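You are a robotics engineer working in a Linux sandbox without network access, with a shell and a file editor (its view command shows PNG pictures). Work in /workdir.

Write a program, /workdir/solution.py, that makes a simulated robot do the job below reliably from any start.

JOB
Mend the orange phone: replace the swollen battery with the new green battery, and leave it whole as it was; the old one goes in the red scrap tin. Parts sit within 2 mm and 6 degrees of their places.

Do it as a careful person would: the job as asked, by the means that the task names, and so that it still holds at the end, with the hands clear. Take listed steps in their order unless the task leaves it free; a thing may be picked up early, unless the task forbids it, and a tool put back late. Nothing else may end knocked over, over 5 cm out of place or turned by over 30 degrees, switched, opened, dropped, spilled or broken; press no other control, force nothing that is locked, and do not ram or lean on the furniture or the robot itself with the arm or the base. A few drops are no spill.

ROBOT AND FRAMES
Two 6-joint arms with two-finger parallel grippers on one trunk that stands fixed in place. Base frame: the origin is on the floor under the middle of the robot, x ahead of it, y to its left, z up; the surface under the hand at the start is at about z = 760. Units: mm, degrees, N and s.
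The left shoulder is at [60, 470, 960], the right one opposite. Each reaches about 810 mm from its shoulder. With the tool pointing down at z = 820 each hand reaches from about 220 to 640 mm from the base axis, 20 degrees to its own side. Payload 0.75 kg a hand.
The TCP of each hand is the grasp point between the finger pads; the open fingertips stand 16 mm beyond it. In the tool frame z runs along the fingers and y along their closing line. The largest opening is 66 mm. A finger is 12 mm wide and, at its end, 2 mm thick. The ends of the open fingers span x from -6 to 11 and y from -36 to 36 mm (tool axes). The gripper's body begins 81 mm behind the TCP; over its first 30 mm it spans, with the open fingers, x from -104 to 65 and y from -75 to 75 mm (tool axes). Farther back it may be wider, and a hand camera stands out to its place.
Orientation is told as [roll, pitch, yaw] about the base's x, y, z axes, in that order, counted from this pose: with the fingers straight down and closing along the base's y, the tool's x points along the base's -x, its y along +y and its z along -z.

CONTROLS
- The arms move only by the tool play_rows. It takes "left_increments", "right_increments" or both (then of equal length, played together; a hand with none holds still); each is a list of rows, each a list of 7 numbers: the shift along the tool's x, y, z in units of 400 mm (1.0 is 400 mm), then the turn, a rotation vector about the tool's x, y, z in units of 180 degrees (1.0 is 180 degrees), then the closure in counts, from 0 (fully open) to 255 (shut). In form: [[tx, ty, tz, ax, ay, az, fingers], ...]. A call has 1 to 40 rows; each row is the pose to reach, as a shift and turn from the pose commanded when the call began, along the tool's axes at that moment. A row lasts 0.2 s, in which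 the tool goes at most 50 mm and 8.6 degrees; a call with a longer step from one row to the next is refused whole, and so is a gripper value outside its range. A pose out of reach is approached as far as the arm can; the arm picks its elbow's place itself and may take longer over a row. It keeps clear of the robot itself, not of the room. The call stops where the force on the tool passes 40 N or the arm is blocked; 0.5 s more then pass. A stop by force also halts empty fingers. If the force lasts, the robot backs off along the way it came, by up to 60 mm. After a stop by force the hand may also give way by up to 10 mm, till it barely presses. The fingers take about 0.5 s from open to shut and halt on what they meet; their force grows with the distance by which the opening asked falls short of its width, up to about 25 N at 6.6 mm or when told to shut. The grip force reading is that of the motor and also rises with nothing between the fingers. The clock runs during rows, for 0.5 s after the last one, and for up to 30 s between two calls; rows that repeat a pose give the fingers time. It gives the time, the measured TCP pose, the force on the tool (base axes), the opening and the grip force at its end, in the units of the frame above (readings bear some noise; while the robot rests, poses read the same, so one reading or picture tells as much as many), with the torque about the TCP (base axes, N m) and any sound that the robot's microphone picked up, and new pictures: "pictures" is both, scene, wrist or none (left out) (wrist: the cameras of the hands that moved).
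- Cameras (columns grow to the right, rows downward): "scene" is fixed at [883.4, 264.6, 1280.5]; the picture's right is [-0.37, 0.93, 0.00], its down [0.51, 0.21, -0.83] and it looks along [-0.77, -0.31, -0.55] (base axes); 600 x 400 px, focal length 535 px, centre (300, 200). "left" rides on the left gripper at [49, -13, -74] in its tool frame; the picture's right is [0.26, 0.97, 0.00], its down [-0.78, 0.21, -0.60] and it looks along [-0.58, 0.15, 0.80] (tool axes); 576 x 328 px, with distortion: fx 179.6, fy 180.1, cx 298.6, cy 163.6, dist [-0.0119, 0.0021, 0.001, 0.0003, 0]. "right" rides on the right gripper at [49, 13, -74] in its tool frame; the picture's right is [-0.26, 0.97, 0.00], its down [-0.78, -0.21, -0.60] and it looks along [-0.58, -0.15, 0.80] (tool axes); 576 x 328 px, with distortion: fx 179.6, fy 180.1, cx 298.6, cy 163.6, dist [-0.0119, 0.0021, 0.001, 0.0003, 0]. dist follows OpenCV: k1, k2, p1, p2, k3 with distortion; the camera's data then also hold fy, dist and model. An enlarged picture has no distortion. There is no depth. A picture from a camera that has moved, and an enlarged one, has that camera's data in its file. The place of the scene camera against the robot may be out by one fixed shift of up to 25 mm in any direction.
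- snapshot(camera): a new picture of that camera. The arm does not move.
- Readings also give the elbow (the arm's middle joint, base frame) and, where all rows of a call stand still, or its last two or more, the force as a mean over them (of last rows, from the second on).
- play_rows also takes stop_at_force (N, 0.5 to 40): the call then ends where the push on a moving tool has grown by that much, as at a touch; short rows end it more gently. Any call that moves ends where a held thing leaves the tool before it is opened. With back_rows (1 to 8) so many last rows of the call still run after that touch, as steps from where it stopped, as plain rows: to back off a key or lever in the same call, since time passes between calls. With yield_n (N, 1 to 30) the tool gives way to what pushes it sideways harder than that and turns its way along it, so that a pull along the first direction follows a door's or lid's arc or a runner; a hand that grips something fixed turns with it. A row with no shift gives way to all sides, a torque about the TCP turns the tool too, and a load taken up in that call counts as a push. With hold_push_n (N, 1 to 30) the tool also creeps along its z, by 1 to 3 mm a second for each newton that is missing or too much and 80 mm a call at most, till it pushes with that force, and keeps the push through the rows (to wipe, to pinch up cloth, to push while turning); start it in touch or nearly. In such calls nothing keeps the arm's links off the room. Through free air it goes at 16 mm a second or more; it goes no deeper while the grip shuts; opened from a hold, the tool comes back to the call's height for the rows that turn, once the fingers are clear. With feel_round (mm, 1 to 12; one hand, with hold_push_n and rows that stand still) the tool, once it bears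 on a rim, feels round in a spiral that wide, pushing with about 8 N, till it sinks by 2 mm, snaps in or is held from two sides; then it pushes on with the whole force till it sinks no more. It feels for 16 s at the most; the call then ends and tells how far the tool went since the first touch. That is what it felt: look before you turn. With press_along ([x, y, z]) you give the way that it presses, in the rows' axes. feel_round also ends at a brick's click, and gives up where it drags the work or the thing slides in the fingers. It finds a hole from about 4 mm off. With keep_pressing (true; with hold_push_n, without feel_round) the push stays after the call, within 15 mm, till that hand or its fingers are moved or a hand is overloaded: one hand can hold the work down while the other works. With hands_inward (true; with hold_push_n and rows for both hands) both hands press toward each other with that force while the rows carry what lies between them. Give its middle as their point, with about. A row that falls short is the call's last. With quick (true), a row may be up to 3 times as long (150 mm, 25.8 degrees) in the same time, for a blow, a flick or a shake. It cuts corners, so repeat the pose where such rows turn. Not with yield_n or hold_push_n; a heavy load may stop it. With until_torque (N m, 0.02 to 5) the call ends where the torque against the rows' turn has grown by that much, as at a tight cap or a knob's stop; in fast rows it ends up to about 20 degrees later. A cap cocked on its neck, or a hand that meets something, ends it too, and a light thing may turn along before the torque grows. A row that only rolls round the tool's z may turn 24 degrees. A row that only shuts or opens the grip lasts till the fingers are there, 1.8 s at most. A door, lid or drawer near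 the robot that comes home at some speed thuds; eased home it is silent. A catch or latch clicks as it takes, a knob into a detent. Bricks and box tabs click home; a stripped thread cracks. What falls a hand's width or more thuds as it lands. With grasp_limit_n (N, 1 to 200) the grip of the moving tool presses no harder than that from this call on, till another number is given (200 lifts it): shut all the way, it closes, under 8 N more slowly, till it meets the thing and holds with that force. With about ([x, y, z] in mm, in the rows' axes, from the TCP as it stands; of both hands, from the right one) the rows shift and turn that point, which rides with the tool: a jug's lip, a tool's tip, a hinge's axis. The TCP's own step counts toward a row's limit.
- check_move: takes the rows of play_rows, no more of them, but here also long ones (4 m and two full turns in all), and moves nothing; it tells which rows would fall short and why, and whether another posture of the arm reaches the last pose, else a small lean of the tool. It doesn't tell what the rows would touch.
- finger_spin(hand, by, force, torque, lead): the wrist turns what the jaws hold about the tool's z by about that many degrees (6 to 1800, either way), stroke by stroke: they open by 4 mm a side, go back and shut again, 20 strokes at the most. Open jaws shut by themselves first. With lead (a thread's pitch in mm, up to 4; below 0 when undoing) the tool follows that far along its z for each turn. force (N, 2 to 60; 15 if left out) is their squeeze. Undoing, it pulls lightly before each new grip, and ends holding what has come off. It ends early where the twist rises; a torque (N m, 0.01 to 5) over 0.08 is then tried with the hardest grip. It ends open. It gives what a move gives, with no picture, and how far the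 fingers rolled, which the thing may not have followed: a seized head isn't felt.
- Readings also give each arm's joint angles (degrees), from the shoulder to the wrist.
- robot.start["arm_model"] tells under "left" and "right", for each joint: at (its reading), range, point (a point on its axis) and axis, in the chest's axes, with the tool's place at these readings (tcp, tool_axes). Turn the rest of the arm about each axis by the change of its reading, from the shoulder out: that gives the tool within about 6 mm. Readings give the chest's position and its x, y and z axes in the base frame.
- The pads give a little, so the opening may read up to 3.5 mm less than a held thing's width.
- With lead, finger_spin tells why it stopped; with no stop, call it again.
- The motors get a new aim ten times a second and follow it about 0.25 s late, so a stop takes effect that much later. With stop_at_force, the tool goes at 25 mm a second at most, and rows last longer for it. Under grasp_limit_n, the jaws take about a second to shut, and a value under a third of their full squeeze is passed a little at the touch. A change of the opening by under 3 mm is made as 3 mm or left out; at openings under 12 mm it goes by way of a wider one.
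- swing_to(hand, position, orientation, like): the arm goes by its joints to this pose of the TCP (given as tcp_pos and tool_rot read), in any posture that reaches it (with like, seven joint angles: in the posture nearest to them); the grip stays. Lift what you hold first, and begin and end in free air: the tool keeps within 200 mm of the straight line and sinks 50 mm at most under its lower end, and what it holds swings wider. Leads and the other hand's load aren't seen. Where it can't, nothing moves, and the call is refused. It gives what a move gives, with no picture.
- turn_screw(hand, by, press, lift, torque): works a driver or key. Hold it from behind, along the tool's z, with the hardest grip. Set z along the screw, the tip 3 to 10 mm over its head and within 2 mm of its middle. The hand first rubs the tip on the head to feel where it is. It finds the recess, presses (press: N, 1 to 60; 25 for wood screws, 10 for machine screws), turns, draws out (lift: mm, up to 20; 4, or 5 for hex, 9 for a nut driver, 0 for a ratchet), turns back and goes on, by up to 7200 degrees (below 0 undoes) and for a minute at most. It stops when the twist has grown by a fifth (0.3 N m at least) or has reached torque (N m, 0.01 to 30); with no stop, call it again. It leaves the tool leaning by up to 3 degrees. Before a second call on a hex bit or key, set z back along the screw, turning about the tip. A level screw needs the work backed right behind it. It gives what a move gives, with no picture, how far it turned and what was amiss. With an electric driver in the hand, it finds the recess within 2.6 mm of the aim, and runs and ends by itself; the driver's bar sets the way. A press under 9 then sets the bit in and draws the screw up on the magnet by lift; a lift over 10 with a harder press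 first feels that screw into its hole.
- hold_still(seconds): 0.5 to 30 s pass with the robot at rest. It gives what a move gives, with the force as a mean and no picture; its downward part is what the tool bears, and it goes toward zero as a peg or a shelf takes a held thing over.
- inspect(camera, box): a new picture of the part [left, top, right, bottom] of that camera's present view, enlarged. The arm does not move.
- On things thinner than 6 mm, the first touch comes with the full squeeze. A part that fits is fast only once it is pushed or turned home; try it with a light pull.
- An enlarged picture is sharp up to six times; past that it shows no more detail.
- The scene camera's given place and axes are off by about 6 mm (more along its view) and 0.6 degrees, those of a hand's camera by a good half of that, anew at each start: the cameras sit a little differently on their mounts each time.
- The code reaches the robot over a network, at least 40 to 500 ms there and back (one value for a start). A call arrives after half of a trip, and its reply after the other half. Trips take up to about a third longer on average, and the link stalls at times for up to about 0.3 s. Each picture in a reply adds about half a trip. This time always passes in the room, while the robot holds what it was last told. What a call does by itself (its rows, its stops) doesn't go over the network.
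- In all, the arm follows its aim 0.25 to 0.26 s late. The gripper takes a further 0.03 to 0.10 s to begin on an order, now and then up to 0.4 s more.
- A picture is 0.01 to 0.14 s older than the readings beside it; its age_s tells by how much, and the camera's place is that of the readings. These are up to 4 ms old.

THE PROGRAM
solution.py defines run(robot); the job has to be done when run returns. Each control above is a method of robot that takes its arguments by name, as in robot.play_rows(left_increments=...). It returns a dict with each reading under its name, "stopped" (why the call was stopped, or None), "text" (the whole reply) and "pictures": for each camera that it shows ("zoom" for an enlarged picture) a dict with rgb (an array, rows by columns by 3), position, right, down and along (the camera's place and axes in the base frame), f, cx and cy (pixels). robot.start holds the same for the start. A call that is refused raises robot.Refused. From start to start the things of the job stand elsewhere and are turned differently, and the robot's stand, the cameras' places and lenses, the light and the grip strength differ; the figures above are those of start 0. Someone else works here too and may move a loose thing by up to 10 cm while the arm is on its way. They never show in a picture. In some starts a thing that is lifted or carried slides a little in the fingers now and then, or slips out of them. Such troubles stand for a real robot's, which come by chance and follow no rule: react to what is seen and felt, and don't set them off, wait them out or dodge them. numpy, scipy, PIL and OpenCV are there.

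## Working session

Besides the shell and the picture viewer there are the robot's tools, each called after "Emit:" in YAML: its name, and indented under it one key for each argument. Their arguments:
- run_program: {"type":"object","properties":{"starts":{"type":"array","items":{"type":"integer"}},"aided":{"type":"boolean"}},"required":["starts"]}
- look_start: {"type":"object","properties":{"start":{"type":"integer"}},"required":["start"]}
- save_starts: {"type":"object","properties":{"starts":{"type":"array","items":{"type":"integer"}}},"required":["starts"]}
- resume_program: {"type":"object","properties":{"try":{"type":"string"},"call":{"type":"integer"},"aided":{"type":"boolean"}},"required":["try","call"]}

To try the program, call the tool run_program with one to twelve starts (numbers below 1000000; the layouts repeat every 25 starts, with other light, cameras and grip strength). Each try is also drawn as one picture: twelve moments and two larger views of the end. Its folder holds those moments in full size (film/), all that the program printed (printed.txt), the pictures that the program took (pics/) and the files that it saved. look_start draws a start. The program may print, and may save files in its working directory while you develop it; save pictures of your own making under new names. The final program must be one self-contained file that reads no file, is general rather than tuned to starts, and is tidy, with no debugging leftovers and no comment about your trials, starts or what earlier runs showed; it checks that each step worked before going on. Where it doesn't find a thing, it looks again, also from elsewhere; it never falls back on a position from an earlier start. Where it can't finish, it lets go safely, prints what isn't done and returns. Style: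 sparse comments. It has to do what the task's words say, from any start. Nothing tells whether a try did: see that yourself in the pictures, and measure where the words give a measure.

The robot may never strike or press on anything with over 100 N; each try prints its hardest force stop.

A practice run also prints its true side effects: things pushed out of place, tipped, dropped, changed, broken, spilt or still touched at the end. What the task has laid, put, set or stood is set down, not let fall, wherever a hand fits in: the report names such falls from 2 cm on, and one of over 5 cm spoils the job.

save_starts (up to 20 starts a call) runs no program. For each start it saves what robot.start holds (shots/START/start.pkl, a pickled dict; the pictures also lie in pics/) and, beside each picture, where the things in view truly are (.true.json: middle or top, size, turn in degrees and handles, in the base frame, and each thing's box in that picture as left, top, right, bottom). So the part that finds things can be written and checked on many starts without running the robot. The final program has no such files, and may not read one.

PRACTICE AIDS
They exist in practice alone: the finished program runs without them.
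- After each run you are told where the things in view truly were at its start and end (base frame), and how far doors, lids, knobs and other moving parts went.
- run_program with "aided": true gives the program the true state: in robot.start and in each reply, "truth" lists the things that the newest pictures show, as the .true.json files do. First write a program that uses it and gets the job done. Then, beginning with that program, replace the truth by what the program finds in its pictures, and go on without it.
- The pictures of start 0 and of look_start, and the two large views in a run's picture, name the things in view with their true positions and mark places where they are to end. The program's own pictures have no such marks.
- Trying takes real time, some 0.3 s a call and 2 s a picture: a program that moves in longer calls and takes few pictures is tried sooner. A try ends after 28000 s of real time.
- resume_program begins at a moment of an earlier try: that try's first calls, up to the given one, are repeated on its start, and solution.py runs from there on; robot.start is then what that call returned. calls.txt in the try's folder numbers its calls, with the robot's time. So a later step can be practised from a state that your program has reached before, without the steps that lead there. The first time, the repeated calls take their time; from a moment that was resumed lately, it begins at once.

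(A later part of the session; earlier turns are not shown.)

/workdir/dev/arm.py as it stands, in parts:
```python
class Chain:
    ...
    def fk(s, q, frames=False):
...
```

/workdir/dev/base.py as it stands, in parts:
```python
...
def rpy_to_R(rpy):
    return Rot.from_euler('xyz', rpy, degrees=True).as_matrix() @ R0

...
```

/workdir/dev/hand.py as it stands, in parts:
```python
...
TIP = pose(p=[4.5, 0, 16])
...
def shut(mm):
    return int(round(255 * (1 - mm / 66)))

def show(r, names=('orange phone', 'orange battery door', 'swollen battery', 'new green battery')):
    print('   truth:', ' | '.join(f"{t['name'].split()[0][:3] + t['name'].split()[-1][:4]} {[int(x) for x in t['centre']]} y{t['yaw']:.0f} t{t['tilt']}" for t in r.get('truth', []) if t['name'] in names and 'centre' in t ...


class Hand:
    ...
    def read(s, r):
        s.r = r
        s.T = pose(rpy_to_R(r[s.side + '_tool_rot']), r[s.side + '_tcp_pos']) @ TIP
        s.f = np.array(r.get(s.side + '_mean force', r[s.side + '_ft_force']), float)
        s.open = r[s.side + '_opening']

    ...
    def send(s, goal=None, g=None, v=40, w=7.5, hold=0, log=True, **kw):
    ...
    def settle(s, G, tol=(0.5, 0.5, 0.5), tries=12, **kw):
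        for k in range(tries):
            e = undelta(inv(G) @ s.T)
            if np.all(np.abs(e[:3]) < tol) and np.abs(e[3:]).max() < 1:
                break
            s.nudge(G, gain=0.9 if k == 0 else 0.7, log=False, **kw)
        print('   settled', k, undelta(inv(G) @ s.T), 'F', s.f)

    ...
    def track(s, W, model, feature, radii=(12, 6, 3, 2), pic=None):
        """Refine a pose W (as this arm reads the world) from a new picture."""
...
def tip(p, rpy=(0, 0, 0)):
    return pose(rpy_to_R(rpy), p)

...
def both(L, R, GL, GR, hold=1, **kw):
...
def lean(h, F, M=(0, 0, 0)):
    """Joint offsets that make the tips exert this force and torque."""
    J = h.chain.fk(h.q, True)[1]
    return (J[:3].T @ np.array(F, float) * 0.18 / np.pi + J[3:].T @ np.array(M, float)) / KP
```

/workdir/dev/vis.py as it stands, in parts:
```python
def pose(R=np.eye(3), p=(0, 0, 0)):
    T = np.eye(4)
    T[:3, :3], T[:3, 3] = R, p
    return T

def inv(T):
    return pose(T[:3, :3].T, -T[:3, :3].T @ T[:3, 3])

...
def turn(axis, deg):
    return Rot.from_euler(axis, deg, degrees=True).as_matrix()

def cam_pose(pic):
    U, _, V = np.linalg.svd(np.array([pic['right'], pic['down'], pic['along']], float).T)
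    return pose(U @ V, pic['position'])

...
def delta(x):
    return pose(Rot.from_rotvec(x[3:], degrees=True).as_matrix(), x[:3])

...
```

```bash
cd /workdir; cat dev/hand.py dev/arm.py dev/e1.py dev/mont.py dev/load.py
```

```text
np.set_printoptions(suppress=True, precision=2, linewidth=200)
import pickle
TIP = pose(p=[4.5, 0, 16])
BAND = np.array([0.15, 1.0, 0.4, 0.15, 0.15, 0.12])
DEAD = np.array([0.04, 0.04, 0.08, 0.15, 0.12, 0.25])

def shut(mm):
    return int(round(255 * (1 - mm / 66)))

def show(r, names=('orange phone', 'orange battery door', 'swollen battery', 'new green battery')):
    print('   truth:', ' | '.join(f"{t['name'].split()[0][:3] + t['name'].split()[-1][:4]} {[int(x) for x in t['centre']]} y{t['yaw']:.0f} t{t['tilt']}" for t in r.get('truth', []) if t['name'] in names and 'centre' in t))


class Hand:
    def __init__(s, robot, side, r):
        s.robot, s.side = robot, side
        s.read(r)
        s.cmd = s.T.copy()
        s.g = 0
        s.chain = Chain(robot.start, side)
        s.q = np.array(r[side + '_joint angles'])[s.chain.use]
        s.qc = s.q.copy()
        s.slack = np.zeros(6)
        pic = robot.start['pictures'].get(side)
        if pic is not None:
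            s.view = {k: v for k, v in pic.items() if k != 'rgb'}
            s.mount = inv(s.T) @ cam_pose(pic)

    def read(s, r):
        s.r = r
        s.T = pose(rpy_to_R(r[s.side + '_tool_rot']), r[s.side + '_tcp_pos']) @ TIP
        s.f = np.array(r.get(s.side + '_mean force', r[s.side + '_ft_force']), float)
        s.open = r[s.side + '_opening']

    def rows(s, goals, g, v=40, w=7.5, hold=0):
        rows, a = [], s.cmd
        start = inv(s.cmd @ inv(TIP))
        for b in goals:
            d = undelta(inv(a) @ b)
            n = max(1, int(np.ceil(max(np.linalg.norm(d[:3]) / v, np.linalg.norm(d[3:]) / w))))
            for k in range(1, n + 1):
                x = undelta(start @ a @ delta(d * k / n) @ inv(TIP))
                rows.append([float(q) for q in np.r_[x[:3] / 400, x[3:] / 180, g]])
            a = b
        return rows + [rows[-1]] * hold

    def send(s, goal=None, g=None, v=40, w=7.5, hold=0, log=True, **kw):
        goals = [s.cmd] if goal is None else goal if isinstance(goal, list) else [goal]
        s.g = s.g if g is None else g
        r = s.robot.play_rows(**{s.side + '_increments': s.rows(goals, s.g, v, w, hold)}, **kw)
        s.read(r)
        s.cmd = goals[-1].copy()
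        q = np.array(r[s.side + '_joint angles'])[s.chain.use]
        q = s.chain.ik(s.T, q)
        qc = s.chain.ik(s.cmd, q)
        if qc is None or r['stopped']:
            print('   command lost')
            s.cmd, qc = s.T.copy(), q.copy()
            s.slack = np.zeros(6)
        else:
            s.slack = np.clip(s.slack + qc - s.qc - (q - s.q), -BAND, BAND)
        s.q, s.qc = q, qc
        if log:
            extra = [l for l in r['text'].split('\n') if not any(l.startswith(k) for k in ('time_s', 'left_', 'right_', 'chest', 'left joints', 'right joints'))]
            print(f"t{r['time_s']} {s.side} g{s.g} at", s.T[:3, 3], 'lag', base_err(s.T, s.cmd), 'F', s.f, 'open', s.open, r[s.side + '_finger_force'], r['stopped'] or '', extra or '')
        return r

    def nudge(s, G, gain=0.8, **kw):
        e = s.chain.ik(G, s.q) - s.q
        d = np.where(np.abs(e) > DEAD, e * gain + (np.sign(e) * BAND - s.slack) * 0.7, 0)
        return s.send(s.chain.fk(s.qc + d), **kw)

    def settle(s, G, tol=(0.5, 0.5, 0.5), tries=12, **kw):
        for k in range(tries):
            e = undelta(inv(G) @ s.T)
            if np.all(np.abs(e[:3]) < tol) and np.abs(e[3:]).max() < 1:
                break
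            s.nudge(G, gain=0.9 if k == 0 else 0.7, log=False, **kw)
        print('   settled', k, undelta(inv(G) @ s.T), 'F', s.f)

    def zoom(s, P, margin=12, least=96):
        """An enlarged picture round these points (tip axes)."""
        uv = pixels(s.view, apply(inv(s.mount), P))
        lo, hi = uv.min(0) - margin, uv.max(0) + margin
        w = min(max(hi[0] - lo[0], (hi[1] - lo[1]) * 576 / 328, least), 576)
        size = np.array([w, w * 328 / 576])
        lo = np.clip((lo + hi - size) / 2, 0, np.array([576, 328]) - size)
        r = s.robot.inspect(camera=s.side, box=[int(x) for x in np.r_[lo, lo + size]])
        return r['pictures']['zoom']

    def calibrate(s):
        model = lambda eye: finger_model(s.open)
        pic = s.zoom(model(0)[0], margin=22)
        T0 = inv(s.mount)
        ax = np.arange(-12, 12.1, 1.5)
        T, _ = best_shift(pic, T0, model, darkness(pic['rgb'].astype(np.float32)), lattice(ax, ax, ax), 5)
        T, q, e = fit_edges(pic, T, model, darkness, (8, 4, 3, 2), prior=(T, [50, 50, 50, 1, 1, 1]))
        print(s.side, 'calib', undelta(s.mount @ T), round(q, 2), round(e, 2))
        s.mount = inv(T)

    def track(s, W, model, feature, radii=(12, 6, 3, 2), pic=None):
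        """Refine a pose W (as this arm reads the world) from a new picture."""
        T0 = inv(s.T @ s.mount) @ W
        if pic is None:
            pic = s.zoom(apply(inv(s.T) @ W, model(inv(T0)[:3, 3])[0]))
        s.pic = pic
        if radii[0] > 12:
            ax = np.arange(-20, 20.1, 2)
            T0, _ = best_shift(pic, T0, model, feature(pic['rgb'].astype(np.float32)), lattice(ax, ax, [-8, 0, 8]), 6)
        T, q, e = fit_edges(pic, T0, model, feature, radii, prior=(T0, [50, 50, 50, 20, 20, 20]))
        W = s.T @ s.mount @ T
        print('   seen: tip in object', rel(inv(W) @ s.T), 'q', round(q, 2), round(e, 2))
        return W

def base_err(A, B):
    return np.r_[A[:3, 3] - B[:3, 3], Rot.from_matrix(A[:3, :3] @ B[:3, :3].T).as_rotvec(degrees=True)]

def rel(T):
    return np.r_[T[:3, 3], R_to_rpy(T[:3, :3])]

def tip(p, rpy=(0, 0, 0)):
    return pose(rpy_to_R(rpy), p)

def true_pose(r, name):
    t = thing(r, name)
    return pose(turn('z', t['yaw'] + 90), t['centre'][:2] + [t['foot_top_z'][0]])

def both(L, R, GL, GR, hold=1, **kw):
    a, b = L.rows([GL], L.g), R.rows([GR], R.g)
    n = max(len(a), len(b)) + hold
    r = L.robot.play_rows(left_increments=a + [a[-1]] * (n - len(a)), right_increments=b + [b[-1]] * (n - len(b)), **kw)
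    for h, G in ((L, GL), (R, GR)):
        h.read(r); h.cmd = G.copy()
        h.q = h.chain.ik(h.T, h.q); h.qc = h.chain.ik(h.cmd, h.q)
        print(f"t{r['time_s']} {h.side} at", h.T[:3, 3], 'lag', base_err(h.T, h.cmd), 'F', h.f, 'M', r[h.side + '_torque'], 'open', h.open, r['stopped'] or '', [l for l in r['text'].split('\n') if 'sound' in l or 'hear' in l] or '')
    return r

KP = np.array([1.3, 4.5, 3.7, 0.9, 2.6, 0.15])

def lean(h, F, M=(0, 0, 0)):
    """Joint offsets that make the tips exert this force and torque."""
    J = h.chain.fk(h.q, True)[1]
    return (J[:3].T @ np.array(F, float) * 0.18 / np.pi + J[3:].T @ np.array(M, float)) / KP
class Chain:
    """Kinematics of one arm's six joints, in degrees, to the fingertips."""
    def __init__(s, start, side):
        m = start['arm_model'][side]
        use = [i for i, a in enumerate(m['axis']) if np.linalg.norm(a) > 0.5]
        s.use = use
        s.at = np.array(m['at'])[use]
        s.range = np.array(m['range'])[use]
        s.point = np.array(m['point'])[use] + start['chest position']
        s.axis = np.array(m['axis'])[use]
        s.axis /= np.linalg.norm(s.axis, axis=1)[:, None]
        U, _, V = np.linalg.svd(np.array(m['tool_axes']).T)
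        s.tip = pose(U @ V, np.array(m['tcp']) + start['chest position']) @ TIP

    def fk(s, q, frames=False):
        T, axes, points = np.eye(4), [], []
        for a, p, Ri in zip(s.axis, s.point, Rot.from_rotvec(s.axis * (q - s.at)[:, None], degrees=True).as_matrix()):
            axes.append(T[:3, :3] @ a)
            points.append(T[:3, :3] @ p + T[:3, 3])
            T = T @ pose(Ri, p - Ri @ p)
        T = T @ s.tip
        if not frames:
            return T
        axes, points = np.array(axes), np.array(points)
        return T, np.vstack([np.cross(axes, T[:3, 3] - points).T * np.pi / 180, axes.T]), points

    def ik(s, T, q):
        q = np.array(q, float)
        for _ in range(40):
            A, J, _ = s.fk(q, True)
            e = base_err(T, A)
            if np.abs(e).max() < 0.003:
                return q
            dq = np.linalg.solve(J.T @ J + 1e-4 * np.eye(6), J.T @ e)
            q += dq * min(1, 20 / np.abs(dq).max())
        return None
def run(robot):
    st = robot.start
    L = Hand(robot, 'left', st); R = Hand(robot, 'right', st)
    L.g = R.g = 255
    L.qc = L.q = L.chain.ik(L.T, L.q); R.qc = R.q = R.chain.ik(R.T, R.q)
    for k in range(6):
        r = both(L, R, L.chain.fk(L.qc + lean(L, [0, 0, 1.0], [0, 0.25, 0])), R.chain.fk(R.qc + lean(R, [0, 0, -2.5], [0, -0.25, 0])), hold=3, pictures='wrist'); show(r)
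        if 'pop' in r['text']: break
import sys,cv2,numpy as np,glob,os
# usage: mont.py run cols name1 name2 ...   (names are globs in pics/)
run=sorted(glob.glob('/workdir/runs/'+sys.argv[1]+'*'))[-1]; cols=int(sys.argv[2])
fs=[]
for g in sys.argv[3:]:
    fs+=sorted(glob.glob(f'{run}/pics/{g}.png')) or sorted(glob.glob(f'{run}/{g}.png'))
ims=[cv2.imread(f) for f in fs]
W=max(i.shape[1] for i in ims);H=max(i.shape[0] for i in ims)
rows=(len(ims)+cols-1)//cols
m=np.zeros((rows*H,cols*W,3),np.uint8)
for k,(f,i) in enumerate(zip(fs,ims)):
    y,x=k//cols*H,k%cols*W
    m[y:y+i.shape[0],x:x+i.shape[1]]=i
    cv2.putText(m,os.path.basename(f)[:-4],(x+4,y+14),0,0.5,(0,255,255),1)
cv2.imwrite('/workdir/pics/m.png',m); print(m.shape)
import sys,glob,json,os,pickle
sys.path.insert(0,'/workdir/dev')
def loadpic(run,name):
    import cv2,numpy as np
    d=sorted(glob.glob('/workdir/runs/'+run+'*'))[-1] if not run.startswith('/') else run
    p=json.load(open(f'{d}/pics/{name}.json')); p['rgb']=cv2.imread(f'{d}/pics/{name}.png')[...,::-1].copy()
    return p
def grid(im,u,v,s=8,step=10):
    import cv2,numpy as np
    im=np.ascontiguousarray(im[...,::-1])
    for a in range(int(np.ceil(u[0]/step))*step,int(u[1]),step):
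        x=int((a-u[0])*s); cv2.line(im,(x,0),(x,8),(255,255,0),1); cv2.putText(im,str(a),(x-8,20),0,0.4,(255,255,0),1)
        for b in range(int(np.ceil(v[0]/step))*step,int(v[1]),step):
            cv2.circle(im,(x,int((v[1]-b)*s)),1,(255,255,0),-1)
    for b in range(int(np.ceil(v[0]/step))*step,int(v[1]),step):
        cv2.putText(im,str(b),(0,int((v[1]-b)*s)+4),0,0.4,(255,255,0),1)
    return im
```

View /workdir/start0/pics/000_scene.png

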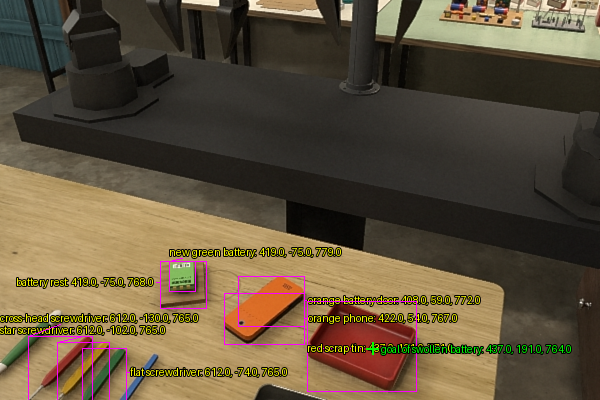

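```bash
cd /workdir; python3 -c "
import json
t=json.load(open('shots/0/pics/000_scene.true.json')) if __import__('os').path.exists('shots/0/pics/000_scene.true.json') else None
print(json.dumps(t)[:5000])
"; ls shots/0 shots/0/pics; for r in 010 011 012 013 014 015 016; do echo == $r; ls runs/${r}_start0/pics | grep png | wc -l; done; cat runs/012_start0/calls.txt | cut -c1-150 | head -70
```

```text
{"time_s": 0.0, "things": [{"name": "orange phone", "centre": [422.0, 54.0, 767.0], "size": [48.0, 112.0, 14.0], "yaw": -109.0, "tilt": 0, "foot_top_z": [760.0, 774.0], "box": [224, 293, 304, 344]}, {"name": "new green battery", "centre": [419.0, -75.0, 779.0], "size": [34.0, 53.0, 5.0], "yaw": -59.0, "tilt": 0, "foot_top_z": [776.0, 781.0], "box": [169, 261, 195, 291]}, {"name": "orange battery door", "centre": [408.0, 59.0, 772.0], "size": [50.0, 82.0, 5.0], "yaw": -109.0, "tilt": 0, "foot_top_z": [769.0, 774.0], "box": [238, 276, 304, 326]}, {"name": "red scrap tin", "top": [437.0, 191.0, 764.0], "size": [100.0, 80.0], "yaw": -97.0}, {"name": "battery rest", "centre": [419.0, -75.0, 768.0], "size": [60.0, 80.0, 16.0], "yaw": -59.0, "tilt": 0, "foot_top_z": [760.0, 776.0], "box": [160, 261, 206, 308]}, {"name": "red scrap tin", "centre": [437.0, 191.0, 771.0], "size": [110.0, 90.0, 22.0], "yaw": -97.0, "tilt": 0, "foot_top_z": [760.0, 782.0], "box": [307, 301, 416, 391]}, {"name": "star screwdriver", "centre": [612.0, -102.0, 765.0], "size": [124.0, 12.0, 11.0], "yaw": 1.0, "tilt": 0, "foot_top_z": [760.0, 771.0], "box": [57, 342, 109, 400]}, {"name": "flat screwdriver", "centre": [612.0, -74.0, 765.0], "size": [124.0, 12.0, 11.0], "yaw": 4.0, "tilt": 0, "foot_top_z": [760.0, 771.0], "box": [82, 348, 126, 400]}, {"name": "cross-head screwdriver", "centre": [612.0, -130.0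, 765.0], "size": [124.0, 12.0, 11.0], "yaw": -2.0, "tilt": 0, "foot_top_z": [760.0, 771.0], "box": [28, 336, 92, 400]}]}
shots/0:
pics
start.pkl

shots/0/pics:
000_left.json
000_left.png
000_left.true.json
000_right.json
000_right.png
000_right.true.json
000_scene.json
000_scene.png
000_scene.true.json
== 010
25
== 011
16
== 012
38
== 013
20
== 014
3
== 015
20
== 016
14
1 2.3 s play_rows
2 2.6 s inspect
3 5.4 s play_rows
4 5.7 s inspect
5 6.3 s inspect
6 8.1 s play_rows
7 8.4 s inspect
8 9.6 s play_rows
9 10.6 s play_rows
10 11.6 s play_rows
11 12.7 s play_rows
12 13.8 s play_rows
13 16.9 s play_rows
14 17.2 s inspect
15 21.5 s play_rows
16 22.5 s play_rows
17 23.6 s play_rows
18 24.6 s play_rows
19 26.4 s play_rows
20 27.6 s play_rows
21 28.2 s inspect
22 34.0 s play_rows
23 37.8 s play_rows
24 38.4 s inspect
25 39.9 s play_rows
26 40.9 s play_rows
27 41.2 s inspect
28 42.5 s play_rows
29 43.5 s play_rows
30 44.5 s play_rows
31 46.9 s play_rows
32 47.5 s inspect
33 49.5 s play_rows
34 50.1 s inspect
35 51.3 s play_rows
36 52.3 s play_rows
37 52.6 s inspect
38 53.8 s play_rows
39 54.8 s play_rows
40 56.0 s play_rows
41 57.0 s play_rows
42 58.0 s play_rows
43 59.0 s play_rows
44 61.4 s play_rows
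45 62.0 s inspect
46 63.6 s play_rows
47 65.3 s play_rows
48 67.0 s play_rows
49 68.7 s play_rows
50 70.4 s play_rows
51 72.1 s play_rows
52 72.7 s inspect
```

```bash
cd /workdir; ls runs/010_start0/pics runs/011_start0/pics runs/013_start0/pics runs/013_start0/film| grep png | tr '\n' ' '; ls runs/013_start0; python3 dev/mont.py 013 3 '*'
```

```text
000_left.png 000_right.png 000_scene.png 003_zoom.png 005_zoom.png 015_zoom.png 031_zoom.png 032_left.png 032_scene.png 033_zoom.png 034_left.png 034_scene.png 035_zoom.png 036_left.png 036_scene.png 037_zoom.png 038_left.png 038_scene.png 039_zoom.png 040_left.png 040_scene.png 041_zoom.png 042_left.png 042_scene.png 043_zoom.png 000_left.png 000_right.png 000_scene.png 003_zoom.png 005_zoom.png 017_zoom.png 021_left.png 023_zoom.png 029_zoom.png 030_left.png 031_left.png 033_left.png 034_left.png 035_left.png 037_left.png 038_zoom.png 00_0s.png 01_5s.png 02_17s.png 03_23s.png 04_28s.png 05_40s.png 06_47s.png 07_58s.png 08_61s.png 09_67s.png 10_77s.png 11_77s.png 055_left.png 055_scene.png 056_left.png 056_right.png 057_left.png 057_right.png 058_left.png 058_right.png 060_left.png 060_right.png 061_left.png 061_right.png 062_left.png 062_right.png 064_left.png 064_right.png 065_left.png 065_right.png 066_left.png 066_right.png calls.txt
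film
film.png
pics
printed.txt
solution.py
(2800, 1800, 3)
```

View /workdir/pics/m.png

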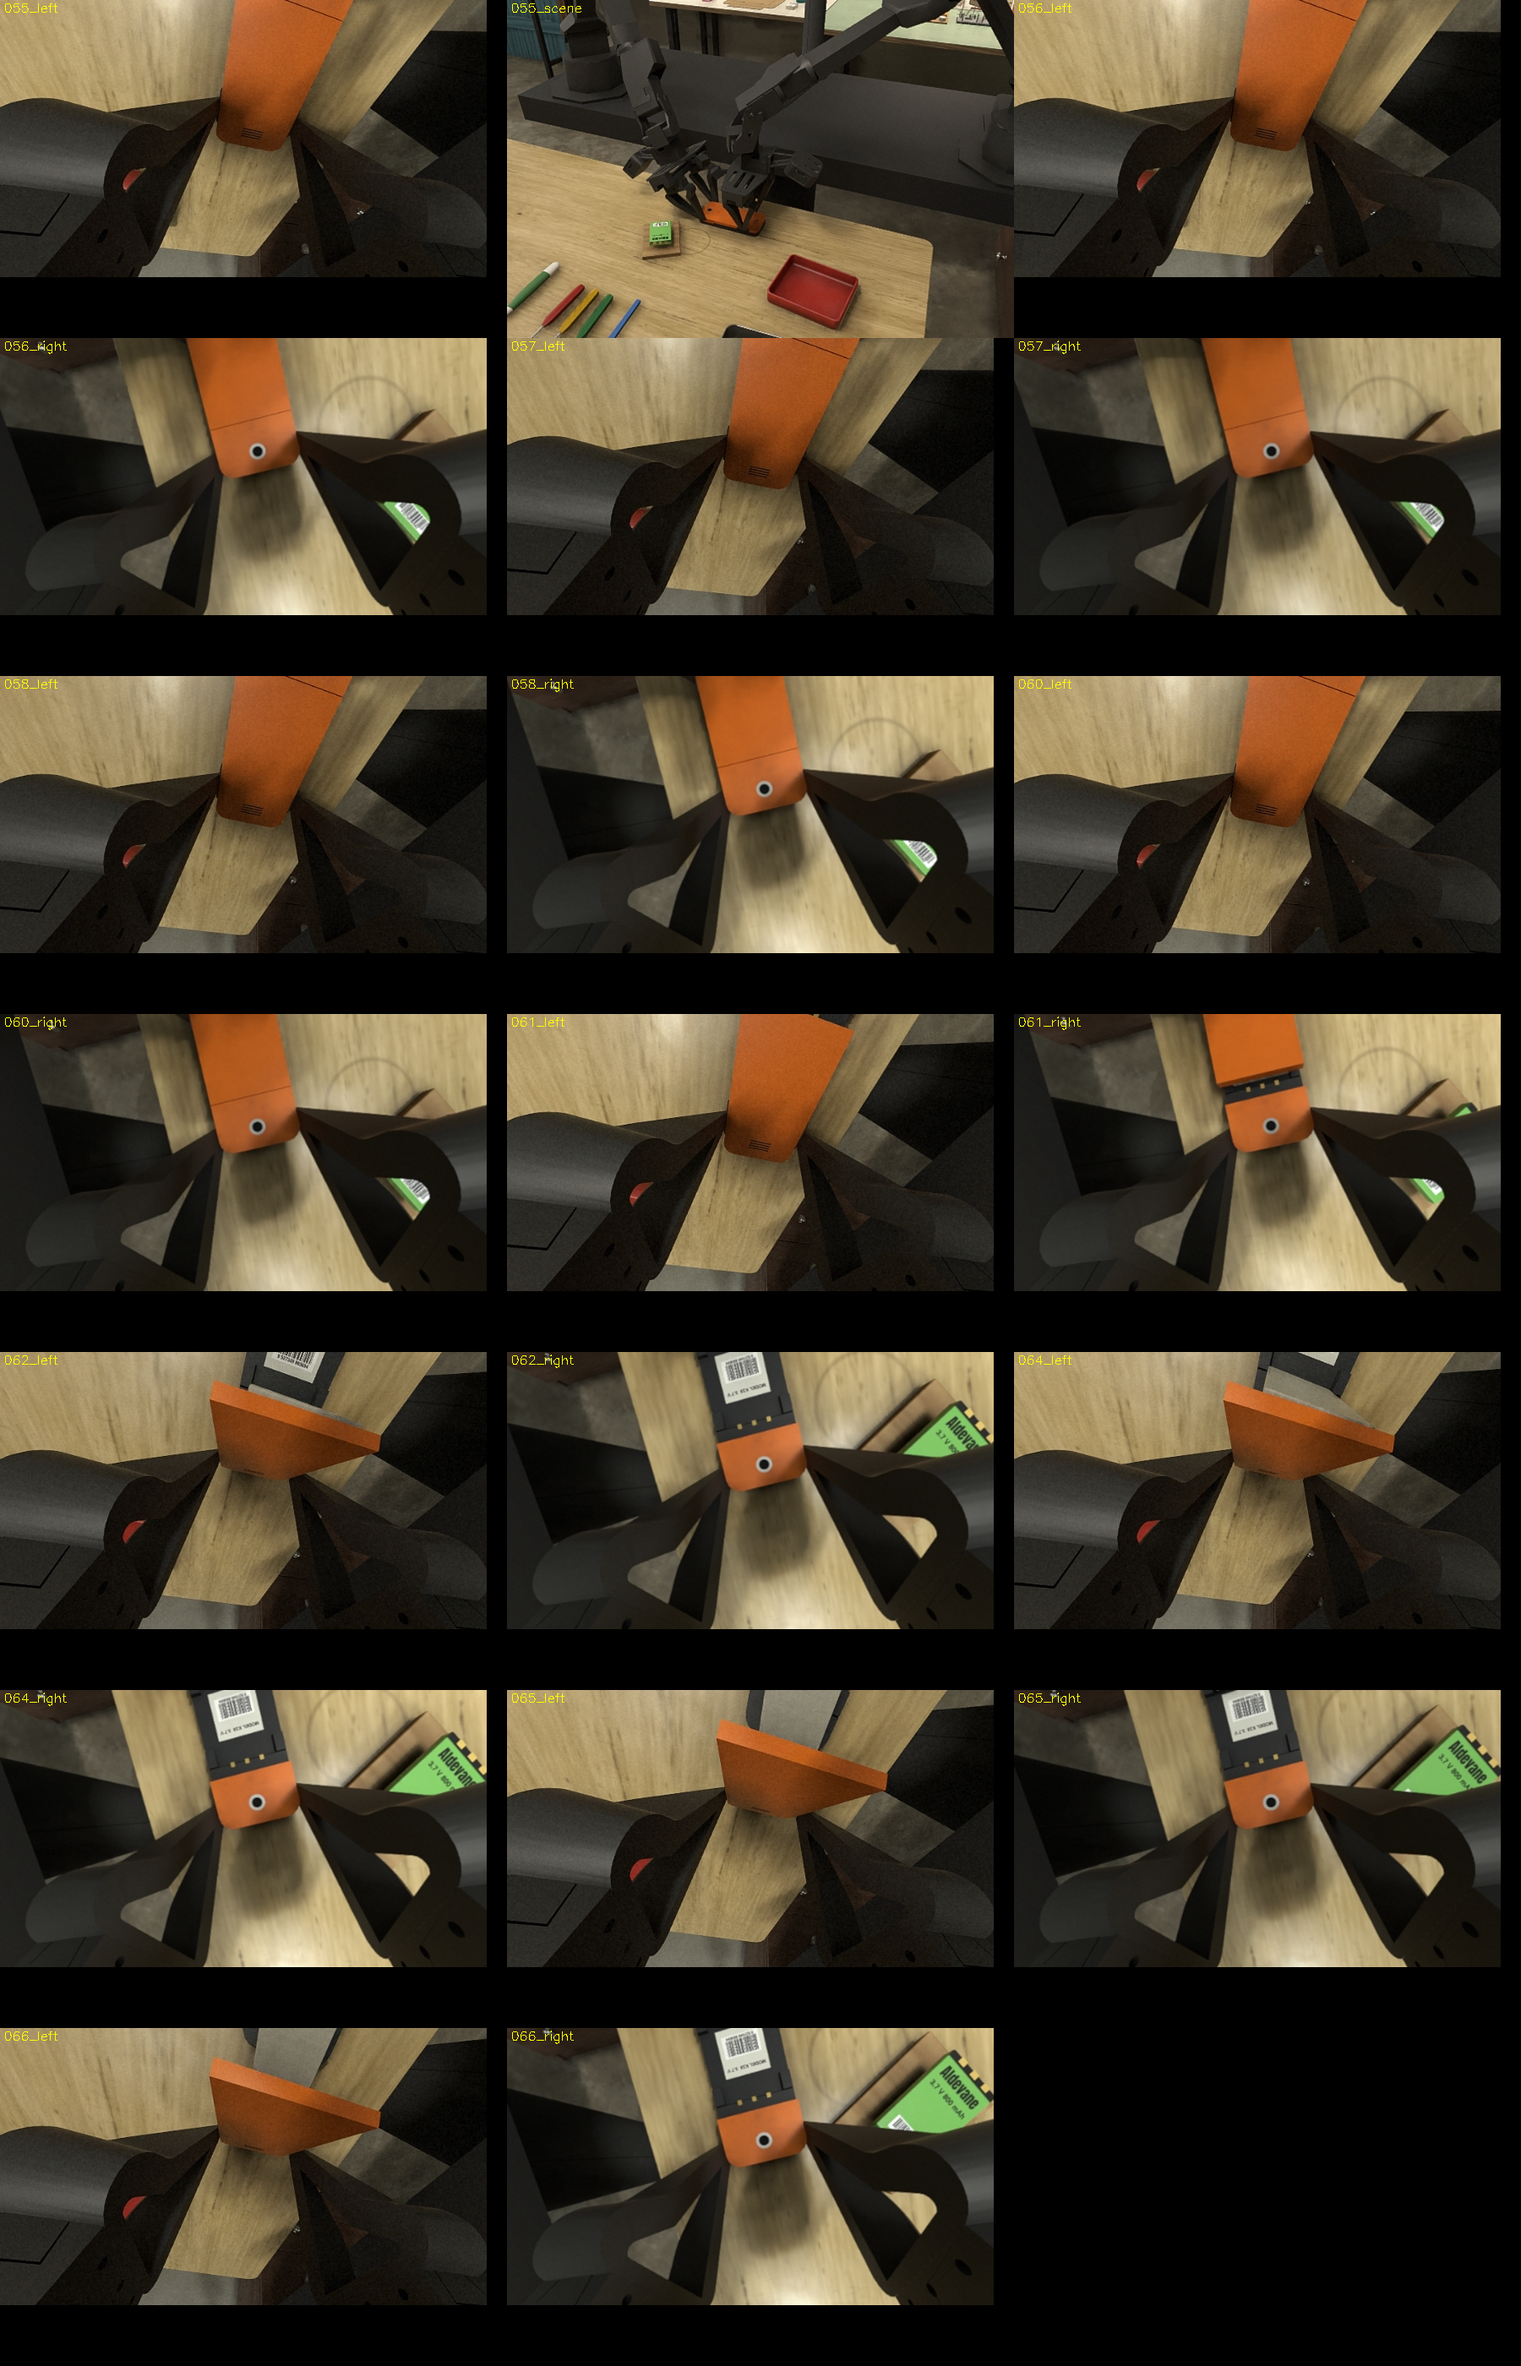

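```bash
cd /workdir; sed -n '/^def run/,$p' runs/012_start0/solution.py; cut -c1-220 runs/012_start0/printed.txt | head -60
```

```text
def run(robot):
    st = robot.start
    L = Hand(robot, 'left', st); R = Hand(robot, 'right', st)
    W = true_pose(st, 'orange phone')
    R.send(tip([380, -330, 900]))
    R.calibrate()
    L.send(W @ tip([-30, 0, 90]), hold=2)
    L.calibrate()
    W = L.track(W, phone_model, orangeness, (20, 12, 6, 3, 2))
    L.send(W @ tip([0, 0, 25]), hold=2)
    W = L.track(W, phone_model, orangeness)
    L.settle(W @ tip([0, 0, 6]), tol=(2, 1.5, 1.5))
    r = L.send(g=255, hold=6, grasp_limit_n=15)
    W = L.track(W, phone_model, orangeness)
    grip = inv(W) @ L.T
    W2 = pose(turn('z', -90), [335, 10, 760])
    W2 = W @ inv(true_pose(st, 'orange phone')) @ W2
    up = pose(p=[0, 0, 30])
    L.send([up @ L.cmd, up @ W2 @ grip, pose(p=[0, 0, 5]) @ W2 @ grip], v=15, w=6)
    L.settle(pose(p=[0, 0, -1]) @ W2 @ grip, tol=(3, 3, 1.5), tries=3)
    L.send(g=0, hold=3)
    L.send(pose(p=[0, 0, 60]) @ L.cmd, pictures='both'); show(L.r)
    W = L.track(W2, phone_model, orangeness, (20, 12, 6, 3, 2))
    Wt = true_pose(L.r, 'orange phone')
    L.send([W @ tip([-60, 0, 110], [0, 0, 90]), W @ tip([-120, 0, 110], [0, 0, 179])])
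    R.send(Wt @ tip([60, 0, 60], [0, 30, 0]), hold=2, pictures='both')
    WR = R.track(Wt, phone_model, orangeness, (20, 12, 6, 3, 2))
    R.settle(WR @ tip([44, 0, 25], [0, 30, 0]), tol=(2, 2, 2))
    WR = R.track(WR, phone_model, orangeness)
    R.settle(WR @ tip([42, 0, 5], [0, 30, 0]), tol=(1, 1, 1))
    R.send(g=255, hold=6, grasp_limit_n=200, pictures='both'); show(R.r)
    WR = R.track(WR, phone_model, orangeness)
    L.send(W @ tip([-30, 0, 50], [0, 0, 180]), hold=2, pictures='both')
    W = L.track(W, phone_model, orangeness, (20, 12, 6, 3, 2))
    L.settle(W @ tip([-30, 0, 25], [0, 0, 180]), tol=(1, 1, 1))
    W = L.track(W, phone_model, orangeness)
    L.settle(W @ tip([-30, 0, 10], [0, 0, 180]), g=shut(60), tol=(1, 1, 0.7))
    r = L.send(g=255, hold=6, grasp_limit_n=200, pictures='both'); show(r)
    W = L.track(W, phone_model, orangeness)
    G = L.T.copy()
    for k in range(6):
        L.nudge(pose(p=-3 * (k + 1) * W[:3, 0]) @ G, hold=2, pictures='both'); show(L.r)
    L.track(W, phone_model, orangeness)
t2.3 right g0 at [ 379.96 -327.3   905.39] lag [-0.04  2.7   5.39  0.7  -0.2   0.  ] F [ 0.  -0.7  1.5] open 66.0 0.1  
right calib [ 1.27  5.17 -4.26  0.27  0.17 -0.39] 1.0 0.11
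t5.4 left g0 at [391.78  65.22 849.22] lag [-1.86  1.46 -0.78  0.29  0.22  0.3 ] F [-2.76  3.5  -0.19] open 66.0 0.0  
left calib [-0.26  2.1   0.67 -0.39 -0.01  0.22] 0.85 0.13
   seen: tip in object [-32.72  -0.72  90.54  -1.59   0.91   4.14] q 0.96 0.14
t8.1 left g0 at [420.53  54.84 784.32] lag [-3.   -0.05  0.3   0.29  0.51  0.17] F [-3.24  3.73  0.21] open 66.0 0.0  
   seen: tip in object [-1.66 -1.47 25.65  0.14  0.25  0.28] q 0.99 0.16
   settled 5 [-0.77  0.72  0.15 -0.14  0.04  0.21] F [ 4.1 -3.6 -1.8]
t16.9 left g255 at [424.33  55.48 765.88] lag [ -2.82   3.39 -13.7    1.06   1.14   0.16] F [ 3.71 -4.22 -0.43] open 47.6 13.5  
   seen: tip in object [ 1.93 -0.09  7.23 -0.13 -0.1   0.02] q 0.73 0.16
t21.5 left g255 at [332.48  13.26 774.62] lag [ 0.11 -3.69  6.27 -0.18 -0.23  0.28] F [ 0.  -0.6  0.3] open 47.6 14.1  
   settled 2 [-2.1  -0.02 -3.1  -0.35 -0.47  0.31] F [-1.3  1.8 15.7]
t26.4 left g0 at [334.92  19.15 758.64] lag [ 0.78 -2.64  4.59 -0.31 -0.24  0.13] F [-0.72  1.15  2.46] open 65.7 0.1  
t27.6 left g0 at [331.04  25.04 798.6 ] lag [ -3.1    3.25 -15.46   1.47   0.73   0.28] F [ 0.6 -0.5 -2.9] open 65.7 0.1  
   truth: phone [330.0, 14.0, 767.0] y180.0 t0 [48.0, 112.0, 14.0] | battery [419.0, -75.0, 779.0] y-59.0 t0 [34.0, 53.0, 5.0] | door [330.0, 30.0, 772.0] y180.0 t0 [50.0, 82.0, 5.0]
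   seen: tip in object [-8.83 -0.8  39.95 -2.1   1.7   0.26] q 0.99 0.18
t34.0 left g0 at [336.83 132.11 867.44] lag [-1.26 -1.74 -4.48  0.54  0.71 -0.46] F [ 2.6 -4.3 -0.8] open 65.7 0.1  
t37.8 right g0 at [327.6  -49.28 821.01] lag [-2.4  -3.28  1.01  0.1   0.    0.5 ] F [-1.39 -1.84  1.13] open 66.0 0.1  
   seen: tip in object [63.59 -1.44 60.34 -2.34 30.46 -0.14] q 0.74 0.14
   settled 2 [-0.54  0.2   1.66  0.02 -0.04  0.19] F [-1.9 -1.1  1.8]
   seen: tip in object [44.16  2.06 22.34 -6.45 29.74 -3.39] q 0.73 0.14
   settled 3 [ 0.73  0.23  0.23 -0.16  0.04  0.34] F [ 3.6  2.3 -0.2]
t46.9 right g255 at [329.47 -27.23 766.49] lag [-0.23  0.2  -4.42  0.05  0.38  0.1 ] F [ 2.22  2.42 -0.1 ] open 47.8 24.9  
   truth: phone [329.0, 15.0, 768.0] y-180.0 t1 [48.0, 112.0, 14.0] | battery [419.0, -75.0, 779.0] y-59.0 t0 [34.0, 53.0, 5.0] | door [329.0, 30.0, 772.0] y-180.0 t1 [50.0, 82.0, 5.0]
   seen: tip in object [41.67  0.78  4.38 10.65 29.8   5.03] q 0.68 0.15
t49.5 left g0 at [334.74  45.1  811.29] lag [ 1.62 -0.7   2.   -0.21  0.01  0.01] F [-1.9   3.06  0.34] open 65.7 0.0  
   seen: tip in object [-30.69   4.59  51.64   0.05  -0.42 179.89] q 0.64 0.13
   settled 2 [-0.85  0.46  0.6   0.25 -0.03 -0.2 ] F [ 0.5 -0.5  1.5]
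   seen: tip in object [ -31.45    0.3    25.04   -0.55    0.32 -179.82] q 0.6 0.15
   settled 6 [ 0.23  0.95  0.11 -0.04  0.13  0.22] F [ 2.8 -4.7 -1.8]
t61.4 left g255 at [329.85  45.18 768.6 ] lag [-1.46  0.74 -9.73  0.9   0.72 -0.26] F [ 1.31 -2.71 -0.07] open 48.9 24.3  
   truth: phone [329.0, 15.0, 767.0] y-180.0 t1 [48.0, 112.0, 14.0] | battery [419.0, -75.0, 779.0] y-59.0 t0 [34.0, 53.0, 5.0] | door [329.0, 30.0, 772.0] y-180.0 t1 [50.0, 82.0, 5.0]
   seen: tip in object [-30.93   0.     9.85   0.49   0.51 179.75] q 0.59 0.15
t63.6 left g255 at [328.26  46.08 768.8 ] lag [-3.12 -1.13 -9.31  0.93  0.73 -0.23] F [ 3.   -5.91  0.04] open 48.9 25.1  
   truth: phone [328.0, 16.0, 767.0] y-180.0 t1 [48.0, 112.0, 14.0] | battery [419.0, -75.0, 779.0] y-59.0 t0 [34.0, 53.0, 5.0] | door [327.0, 31.0, 772.0] y-179.0 t1 [50.0, 82.0, 5.0]
t65.3 left g255 at [326.18  47.52 768.71] lag [-6.74 -3.77 -9.35  0.73  0.64 -0.08] F [ 2.44 -7.63  0.05] open 48.9 25.3  
   truth: phone [326.0, 17.0, 768.0] y-179.0 t1 [48.0, 112.0, 14.0] | battery [419.0, -75.0, 779.0] y-59.0 t0 [34.0, 53.0, 5.0] | door [325.0, 32.0, 772.0] y-179.0 t1 [50.0, 82.0, 5.0]
t67.0 left g255 at [325.17  48.46 769.03] lag [-11.07  -8.01  -9.07   0.5    0.64  -0.14] F [ 2.2  -8.94  0.17] open 48.9 25.5  
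   truth: phone [325.0, 18.0, 768.0] y-180.0 t0 [48.0, 112.0, 14.0] | battery [419.0, -75.0, 779.0] y-59.0 t0 [34.0, 53.0, 5.0] | door [325.0, 33.0, 772.0] y-180.0 t1 [50.0, 82.0, 5.0]
t68.7 left g255 at [324.51  50.52 770.97] lag [-15.72 -13.41  -7.13  -0.42   0.57  -0.74] F [  1.39 -11.6    0.4 ] open 48.9 25.2  
   truth: phone [324.0, 20.0, 770.0] y180.0 t1 [48.0, 112.0, 14.0] | battery [419.0, -75.0, 779.0] y-59.0 t0 [34.0, 53.0, 5.0] | door [324.0, 35.0, 774.0] y180.0 t1 [50.0, 82.0, 5.0]
t70.4 left g255 at [323.8   52.85 772.86] lag [-20.78 -19.66  -5.1   -1.02   0.54  -1.43] F [  1.02 -13.65  -3.57] open 48.9 25.0  
   truth: phone [323.0, 22.0, 772.0] y180.0 t1 [48.0, 112.0, 14.0] | battery [419.0, -75.0, 779.0] y-59.0 t0 [34.0, 53.0, 5.0] | door [323.0, 38.0, 776.0] y180.0 t1 [50.0, 82.0, 5.0]
t72.1 left g255 at [323.54  53.81 772.74] lag [-23.66 -31.06   6.74  -2.47  -0.03  -2.35] F [ -1.45 -14.03   0.16] open 48.9 25.7  
   truth: phone [322.0, 23.0, 772.0] y180.0 t1 [48.0, 112.0, 14.0] | battery [419.0, -75.0, 779.0] y-59.0 t0 [34.0, 53.0, 5.0] | door [322.0, 39.0, 776.0] y179.0 t1 [50.0, 82.0, 5.0]
   seen: tip in object [-47.79  -8.45   5.26  -0.25   5.73 178.92] q 0.2 0.18
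```

```bash
cd /workdir; python3 - <<'E'
s=open('dev/hand.py').read()
s=s.replace("def track(s, W, model, feature, radii=(12, 6, 3, 2), pic=None):","def track(s, W, model, feature, radii=(12, 6, 3, 2), pic=None, tilt=20):")
s=s.replace("prior=(T0, [50, 50, 50, 20, 20, 20]))","prior=(T0, [50, 50, 50, tilt, tilt, 20]))")
open('dev/hand.py','w').write(s)
E
cat > dev/e2.py <<'E'
def run(robot):
    st = robot.start
    L = Hand(robot, 'left', st); R = Hand(robot, 'right', st)
    import json
    for h in (L, R):
        pic = pickle.load(open('/workdir/shots/0/start.pkl', 'rb'))
        T = pose(rpy_to_R(pic[h.side + '_tool_rot']), pic[h.side + '_tcp_pos']) @ TIP
        h.view = {k: v for k, v in pic['pictures'][h.side].items() if k != 'rgb'}
        h.mount = inv(T) @ cam_pose(h.view)
        h.mount = inv(delta(np.array({'right': [1.27, 5.17, -4.26, 0.27, 0.17, -0.39], 'left': [-0.26, 2.1, 0.67, -0.39, -0.01, 0.22]}[h.side]))) @ h.mount
    Wt = pose(turn('z', -90), [330, 14, 760])
    HP = [0, 30, 0]; WP = [0, 18, 180]
    R.send(Wt @ tip([30, 0, 50], HP), hold=2)
    WR = R.track(Wt, phone_model, orangeness, (20, 12, 6, 3, 2))
    R.settle(WR @ tip([18, 0, 25], HP), tol=(2, 2, 2))
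    WR = R.track(WR, phone_model, orangeness, tilt=0.05)
    R.settle(WR @ tip([14, 0, 4], HP), tol=(1, 1, 1))
    WR = R.track(WR, phone_model, orangeness, tilt=0.05)
    R.send(R.chain.fk(R.qc + lean(R, [0, 0, -8])), hold=3)
    R.send(g=255, hold=6, grasp_limit_n=200, pictures='both'); show(R.r)
    WR = R.track(WR, phone_model, orangeness, tilt=0.05)
    L.send(Wt @ tip([-45, 0, 50], WP), hold=2, pictures='both')
    W = L.track(Wt, phone_model, orangeness, (20, 12, 6, 3, 2))
    L.settle(W @ tip([-32, 0, 25], WP), tol=(1, 1, 1))
    W = L.track(W, phone_model, orangeness, tilt=0.05)
    L.settle(W @ tip([-26, 0, 9], WP), g=shut(60), tol=(1, 1, 0.7))
    r = L.send(g=255, hold=6, grasp_limit_n=200, pictures='both'); show(r)
    W = L.track(W, phone_model, orangeness, tilt=0.05)
    pickle.dump({h.side: {k: v for k, v in h.__dict__.items() if k not in ('robot', 'chain', 'r', 'pic')} for h in (L, R)} | dict(W=W, WR=WR), open('state.pkl', 'wb'))
    for k in range(10):
        r = both(L, R, L.chain.fk(L.qc + lean(L, [0, 0, 3.0])), R.chain.fk(R.qc + lean(R, [0, 0, -4.0 if k < 6 else 0])), hold=3, pictures='wrist'); show(r)
        if 'pop' in r['text']: break
    robot.snapshot(camera='scene')
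E
cat dev/base.py dev/vis.py dev/hand.py dev/arm.py dev/e2.py > solution.py
```

```text
(no output)
```

Emit:
resume_program:
  try: "012_start0"
  call: 23
  aided: true

```text
start 0: the program ran to its end; ended at 77 s after 33 calls; force stops 0; side effects: rp phone is still touched; rp cover is still touched; picture: runs/017_start0/film.png
truly, at the start (base frame, mm): orange phone middle [422.0, 54.0, 767.0], turned -109.0 degrees; new green battery middle [419.0, -75.0, 779.0], turned -59.0 degrees; orange battery door middle [408.0, 59.0, 772.0], turned -109.0 degrees; red scrap tin top [437.0, 191.0, 764.0], turned -97.0 degrees; battery rest middle [419.0, -75.0, 768.0], turned -59.0 degrees; red scrap tin middle [437.0, 191.0, 771.0], turned -97.0 degrees; star screwdriver middle [612.0, -102.0, 765.0], turned 1.0 degrees; flat screwdriver middle [612.0, -74.0, 765.0], turned 4.0 degrees; cross-head screwdriver middle [612.0, -130.0, 765.0], turned -2.0 degrees
truly, at the end (base frame, mm): orange phone middle [332.0, 14.0, 767.0], turned -180.0 degrees; new green battery middle [419.0, -75.0, 779.0], turned -59.0 degrees; orange battery door middle [332.0, 29.0, 773.0], turned 180.0 degrees; red scrap tin top [437.0, 191.0, 764.0], turned -97.0 degrees; battery rest middle [419.0, -75.0, 768.0], turned -59.0 degrees; red scrap tin middle [437.0, 191.0, 771.0], turned -97.0 degrees; flat screwdriver middle [612.0, -74.0, 765.0], turned 4.0 degrees; star screwdriver middle [612.0, -102.0, 765.0], turned 1.0 degrees; plastic pry tool middle [610.0, -35.0, 762.0], turned 2.0 degrees; cross-head screwdriver middle [612.0, -130.0, 765.0], turned -2.0 degrees; scrap tray middle [610.0, 210.0, 775.0], turned -87.0 degrees; cleaning brush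 middle [620.0, -195.0, 768.0], turned 0.0 degrees
en 47.7 25.0  
   truth: oraphon [332, 15, 767] y-180 t0 | newbatt [419, -75, 779] y-59 t0 | oradoor [332, 30, 772] y-180 t0
   seen: tip in object [16.22  0.27  1.38  0.17 29.5   0.08] q 0.59 0.19
t60.9 left g0 at [334.81  58.06 821.62] lag [ 4.81 -0.94 11.62 -0.9  -0.95  0.52] F [ 0.39 -0.69  1.01] open 65.7 0.1  
   seen: tip in object [ -46.54    4.64   59.92    1.86   23.04 -174.63] q 0.61 0.23
   settled 2 [-0.8  -0.61  0.55  0.17  0.15 -0.2 ] F [-2.   3.7  1.3]
   seen: tip in object [ -35.1     0.76   23.41   -0.1    18.15 -179.92] q 0.45 0.2
   settled 1 [-0.96 -0.55 -0.09 -0.22 -0.44  0.15] F [-1.1  3.   1.7]
t68.0 left g255 at [331.21  39.82 769.67] lag [ 2.69  2.63  6.76 -0.35 -0.51  0.35] F [-2.48  4.34  3.33] open 48.8 25.4  
   truth: oraphon [332, 15, 767] y-180 t0 | newbatt [419, -75, 779] y-59 t0 | oradoor [332, 30, 772] y-180 t0
   seen: tip in object [ -27.27    0.04    9.61    0.27   17.66 -179.62] q 0.45 0.21
t70.5 left at [331.12  39.72 769.67] lag [ 1.04  5.01  2.57  0.18 -0.2   0.4 ] F [-4.04  5.8   0.87] M [-0.02, 0.08, 0.04] open 48.8  
t70.5 right at [332.14  -0.43 762.27] lag [14.12 12.94 19.14  2.31 -1.54 -0.9 ] F [-2.11 -5.4  16.15] M [-0.07, -0.6, -0.28] open 47.7  
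   truth: oraphon [332, 15, 767] y-180 t0 | newbatt [419, -75, 779] y-59 t0 | oradoor [332, 30, 772] y-180 t0
t72.5 left at [331.11  39.65 769.76] lag [-0.52  7.39 -1.57  0.81  0.11  0.24] F [-2.58  4.04 -5.79] M [0.1, -0.11, 0.03] open 48.8  
t72.5 right at [332.14  -0.45 762.25] lag [16.75 16.7  25.27  2.97 -1.98 -1.07] F [ 0.69 -1.44 21.11] M [0.18, -0.07, -0.01] open 47.7  
   truth: oraphon [332, 15, 767] y-180 t0 | newbatt [419, -75, 779] y-59 t0 | oradoor [332, 30, 772] y-180 t0
t74.3 left at [331.11  39.67 769.85] lag [-2.04  9.83 -5.75  1.45  0.41  0.19] F [-3.88  6.33 -9.69] M [-0.01, -0.19, 0.12] open 48.8  
t74.3 right at [332.14  -0.53 762.27] lag [19.42 20.45 31.36  3.83 -2.41 -1.24] F [ 0.13 -1.51 26.25] M [0.23, -0.13, -0.11] open 47.7  
   truth: oraphon [332, 15, 767] y-180 t0 | newbatt [419, -75, 779] y-59 t0 | oradoor [332, 30, 772] y-180 t0
t76.2 left at [331.24  38.95 770.96] lag [-3.42 11.5  -8.93  1.89  0.82 -0.19] F [-4.47  8.51  1.06] M [0.21, 0.14, -0.13] open 48.8  ['heard: pop']
t76.2 right at [332.14  -0.65 762.15] lag [22.13 24.24 37.22  4.48 -2.85 -1.42] F [ 0.76  0.4  26.58] M [0.38, -0.09, -0.06] open 47.8  ['heard: pop']
   truth: oraphon [332, 14, 767] y-180 t0 | newbatt [419, -75, 779] y-59 t0 | oradoor [332, 29, 773] y180 t1
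```

```bash
cd /workdir; head -12 runs/017_start0/printed.txt | cut -c1-200; ls runs/017_start0/pics/*.png | xargs -n1 basename | tr '\n' ' '; tail -8 runs/017_start0/calls.txt; python3 - <<'E'
import glob,os
fs=sorted(glob.glob('/workdir/runs/017_start0/pics/*.png'))
print([os.path.basename(f) for f in fs[-12:]])
E
python3 dev/mont.py 017 2 '*scene' $(ls runs/017_start0/pics/*left.png | tail -1 | xargs -n1 basename | sed 's/.png//') $(ls runs/017_start0/pics/*right.png | tail -1 | xargs -n1 basename | sed 's/.png//')
```

```text
t39.5 right g0 at [330.34 -15.3  810.09] lag [ 0.34  0.7   0.09 -0.   -0.   -0.2 ] F [-1.75 -1.94  0.94] open 66.0 0.0  
   seen: tip in object [31.47  0.05 49.51 -1.37 31.3  -0.32] q 1.0 0.19
   settled 1 [-0.37 -0.97  1.62  0.67 -0.3   0.33] F [-1.7 -2.6  1.1]
   seen: tip in object [17.4   0.2  22.85 -0.85 29.7  -0.61] q 0.87 0.18
   settled 11 [-0.34  0.11  0.4  -0.01  0.01  0.09] F [-2.4 -3.4  1.3]
   seen: tip in object [14.4   0.17  4.17 -0.04 30.   -0.17] q 0.73 0.17
t55.9 right g0 at [330.17   0.27 762.27] lag [ 9.57  9.94 12.92  1.55 -1.02 -0.49] F [-0.87 -2.77  9.59] open 65.9 0.1  
t58.3 right g255 at [331.96  -0.37 762.23] lag [11.36  9.29 12.88  1.35 -1.11 -0.83] F [-0.73 -2.65 10.96] open 47.7 25.0  
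   truth: oraphon [332, 15, 767] y-180 t0 | newbatt [419, -75, 779] y-59 t0 | oradoor [332, 30, 772] y-180 t0
   seen: tip in object [16.22  0.27  1.38  0.17 29.5   0.08] q 0.59 0.19
t60.9 left g0 at [334.81  58.06 821.62] lag [ 4.81 -0.94 11.62 -0.9  -0.95  0.52] F [ 0.39 -0.69  1.01] open 65.7 0.1  
   seen: tip in object [ -46.54    4.64   59.92    1.86   23.04 -174.63] q 0.61 0.23
030_right.png 030_scene.png 032_zoom.png 034_zoom.png 050_zoom.png 052_right.png 052_scene.png 053_zoom.png 054_left.png 054_scene.png 055_zoom.png 058_zoom.png 060_left.png 060_scene.png 061_zoom.png 062_left.png 062_right.png 063_left.png 063_right.png 064_left.png 064_right.png 066_left.png 066_right.png 067_scene.png 49 65.6 s play_rows
50 68.0 s play_rows
51 68.7 s inspect
52 70.5 s play_rows
53 72.5 s play_rows
54 74.3 s play_rows
55 76.2 s play_rows
56 76.8 s snapshot
['060_left.png', '060_scene.png', '061_zoom.png', '062_left.png', '062_right.png', '063_left.png', '063_right.png', '064_left.png', '064_right.png', '066_left.png', '066_right.png', '067_scene.png']
(1600, 1200, 3)
```

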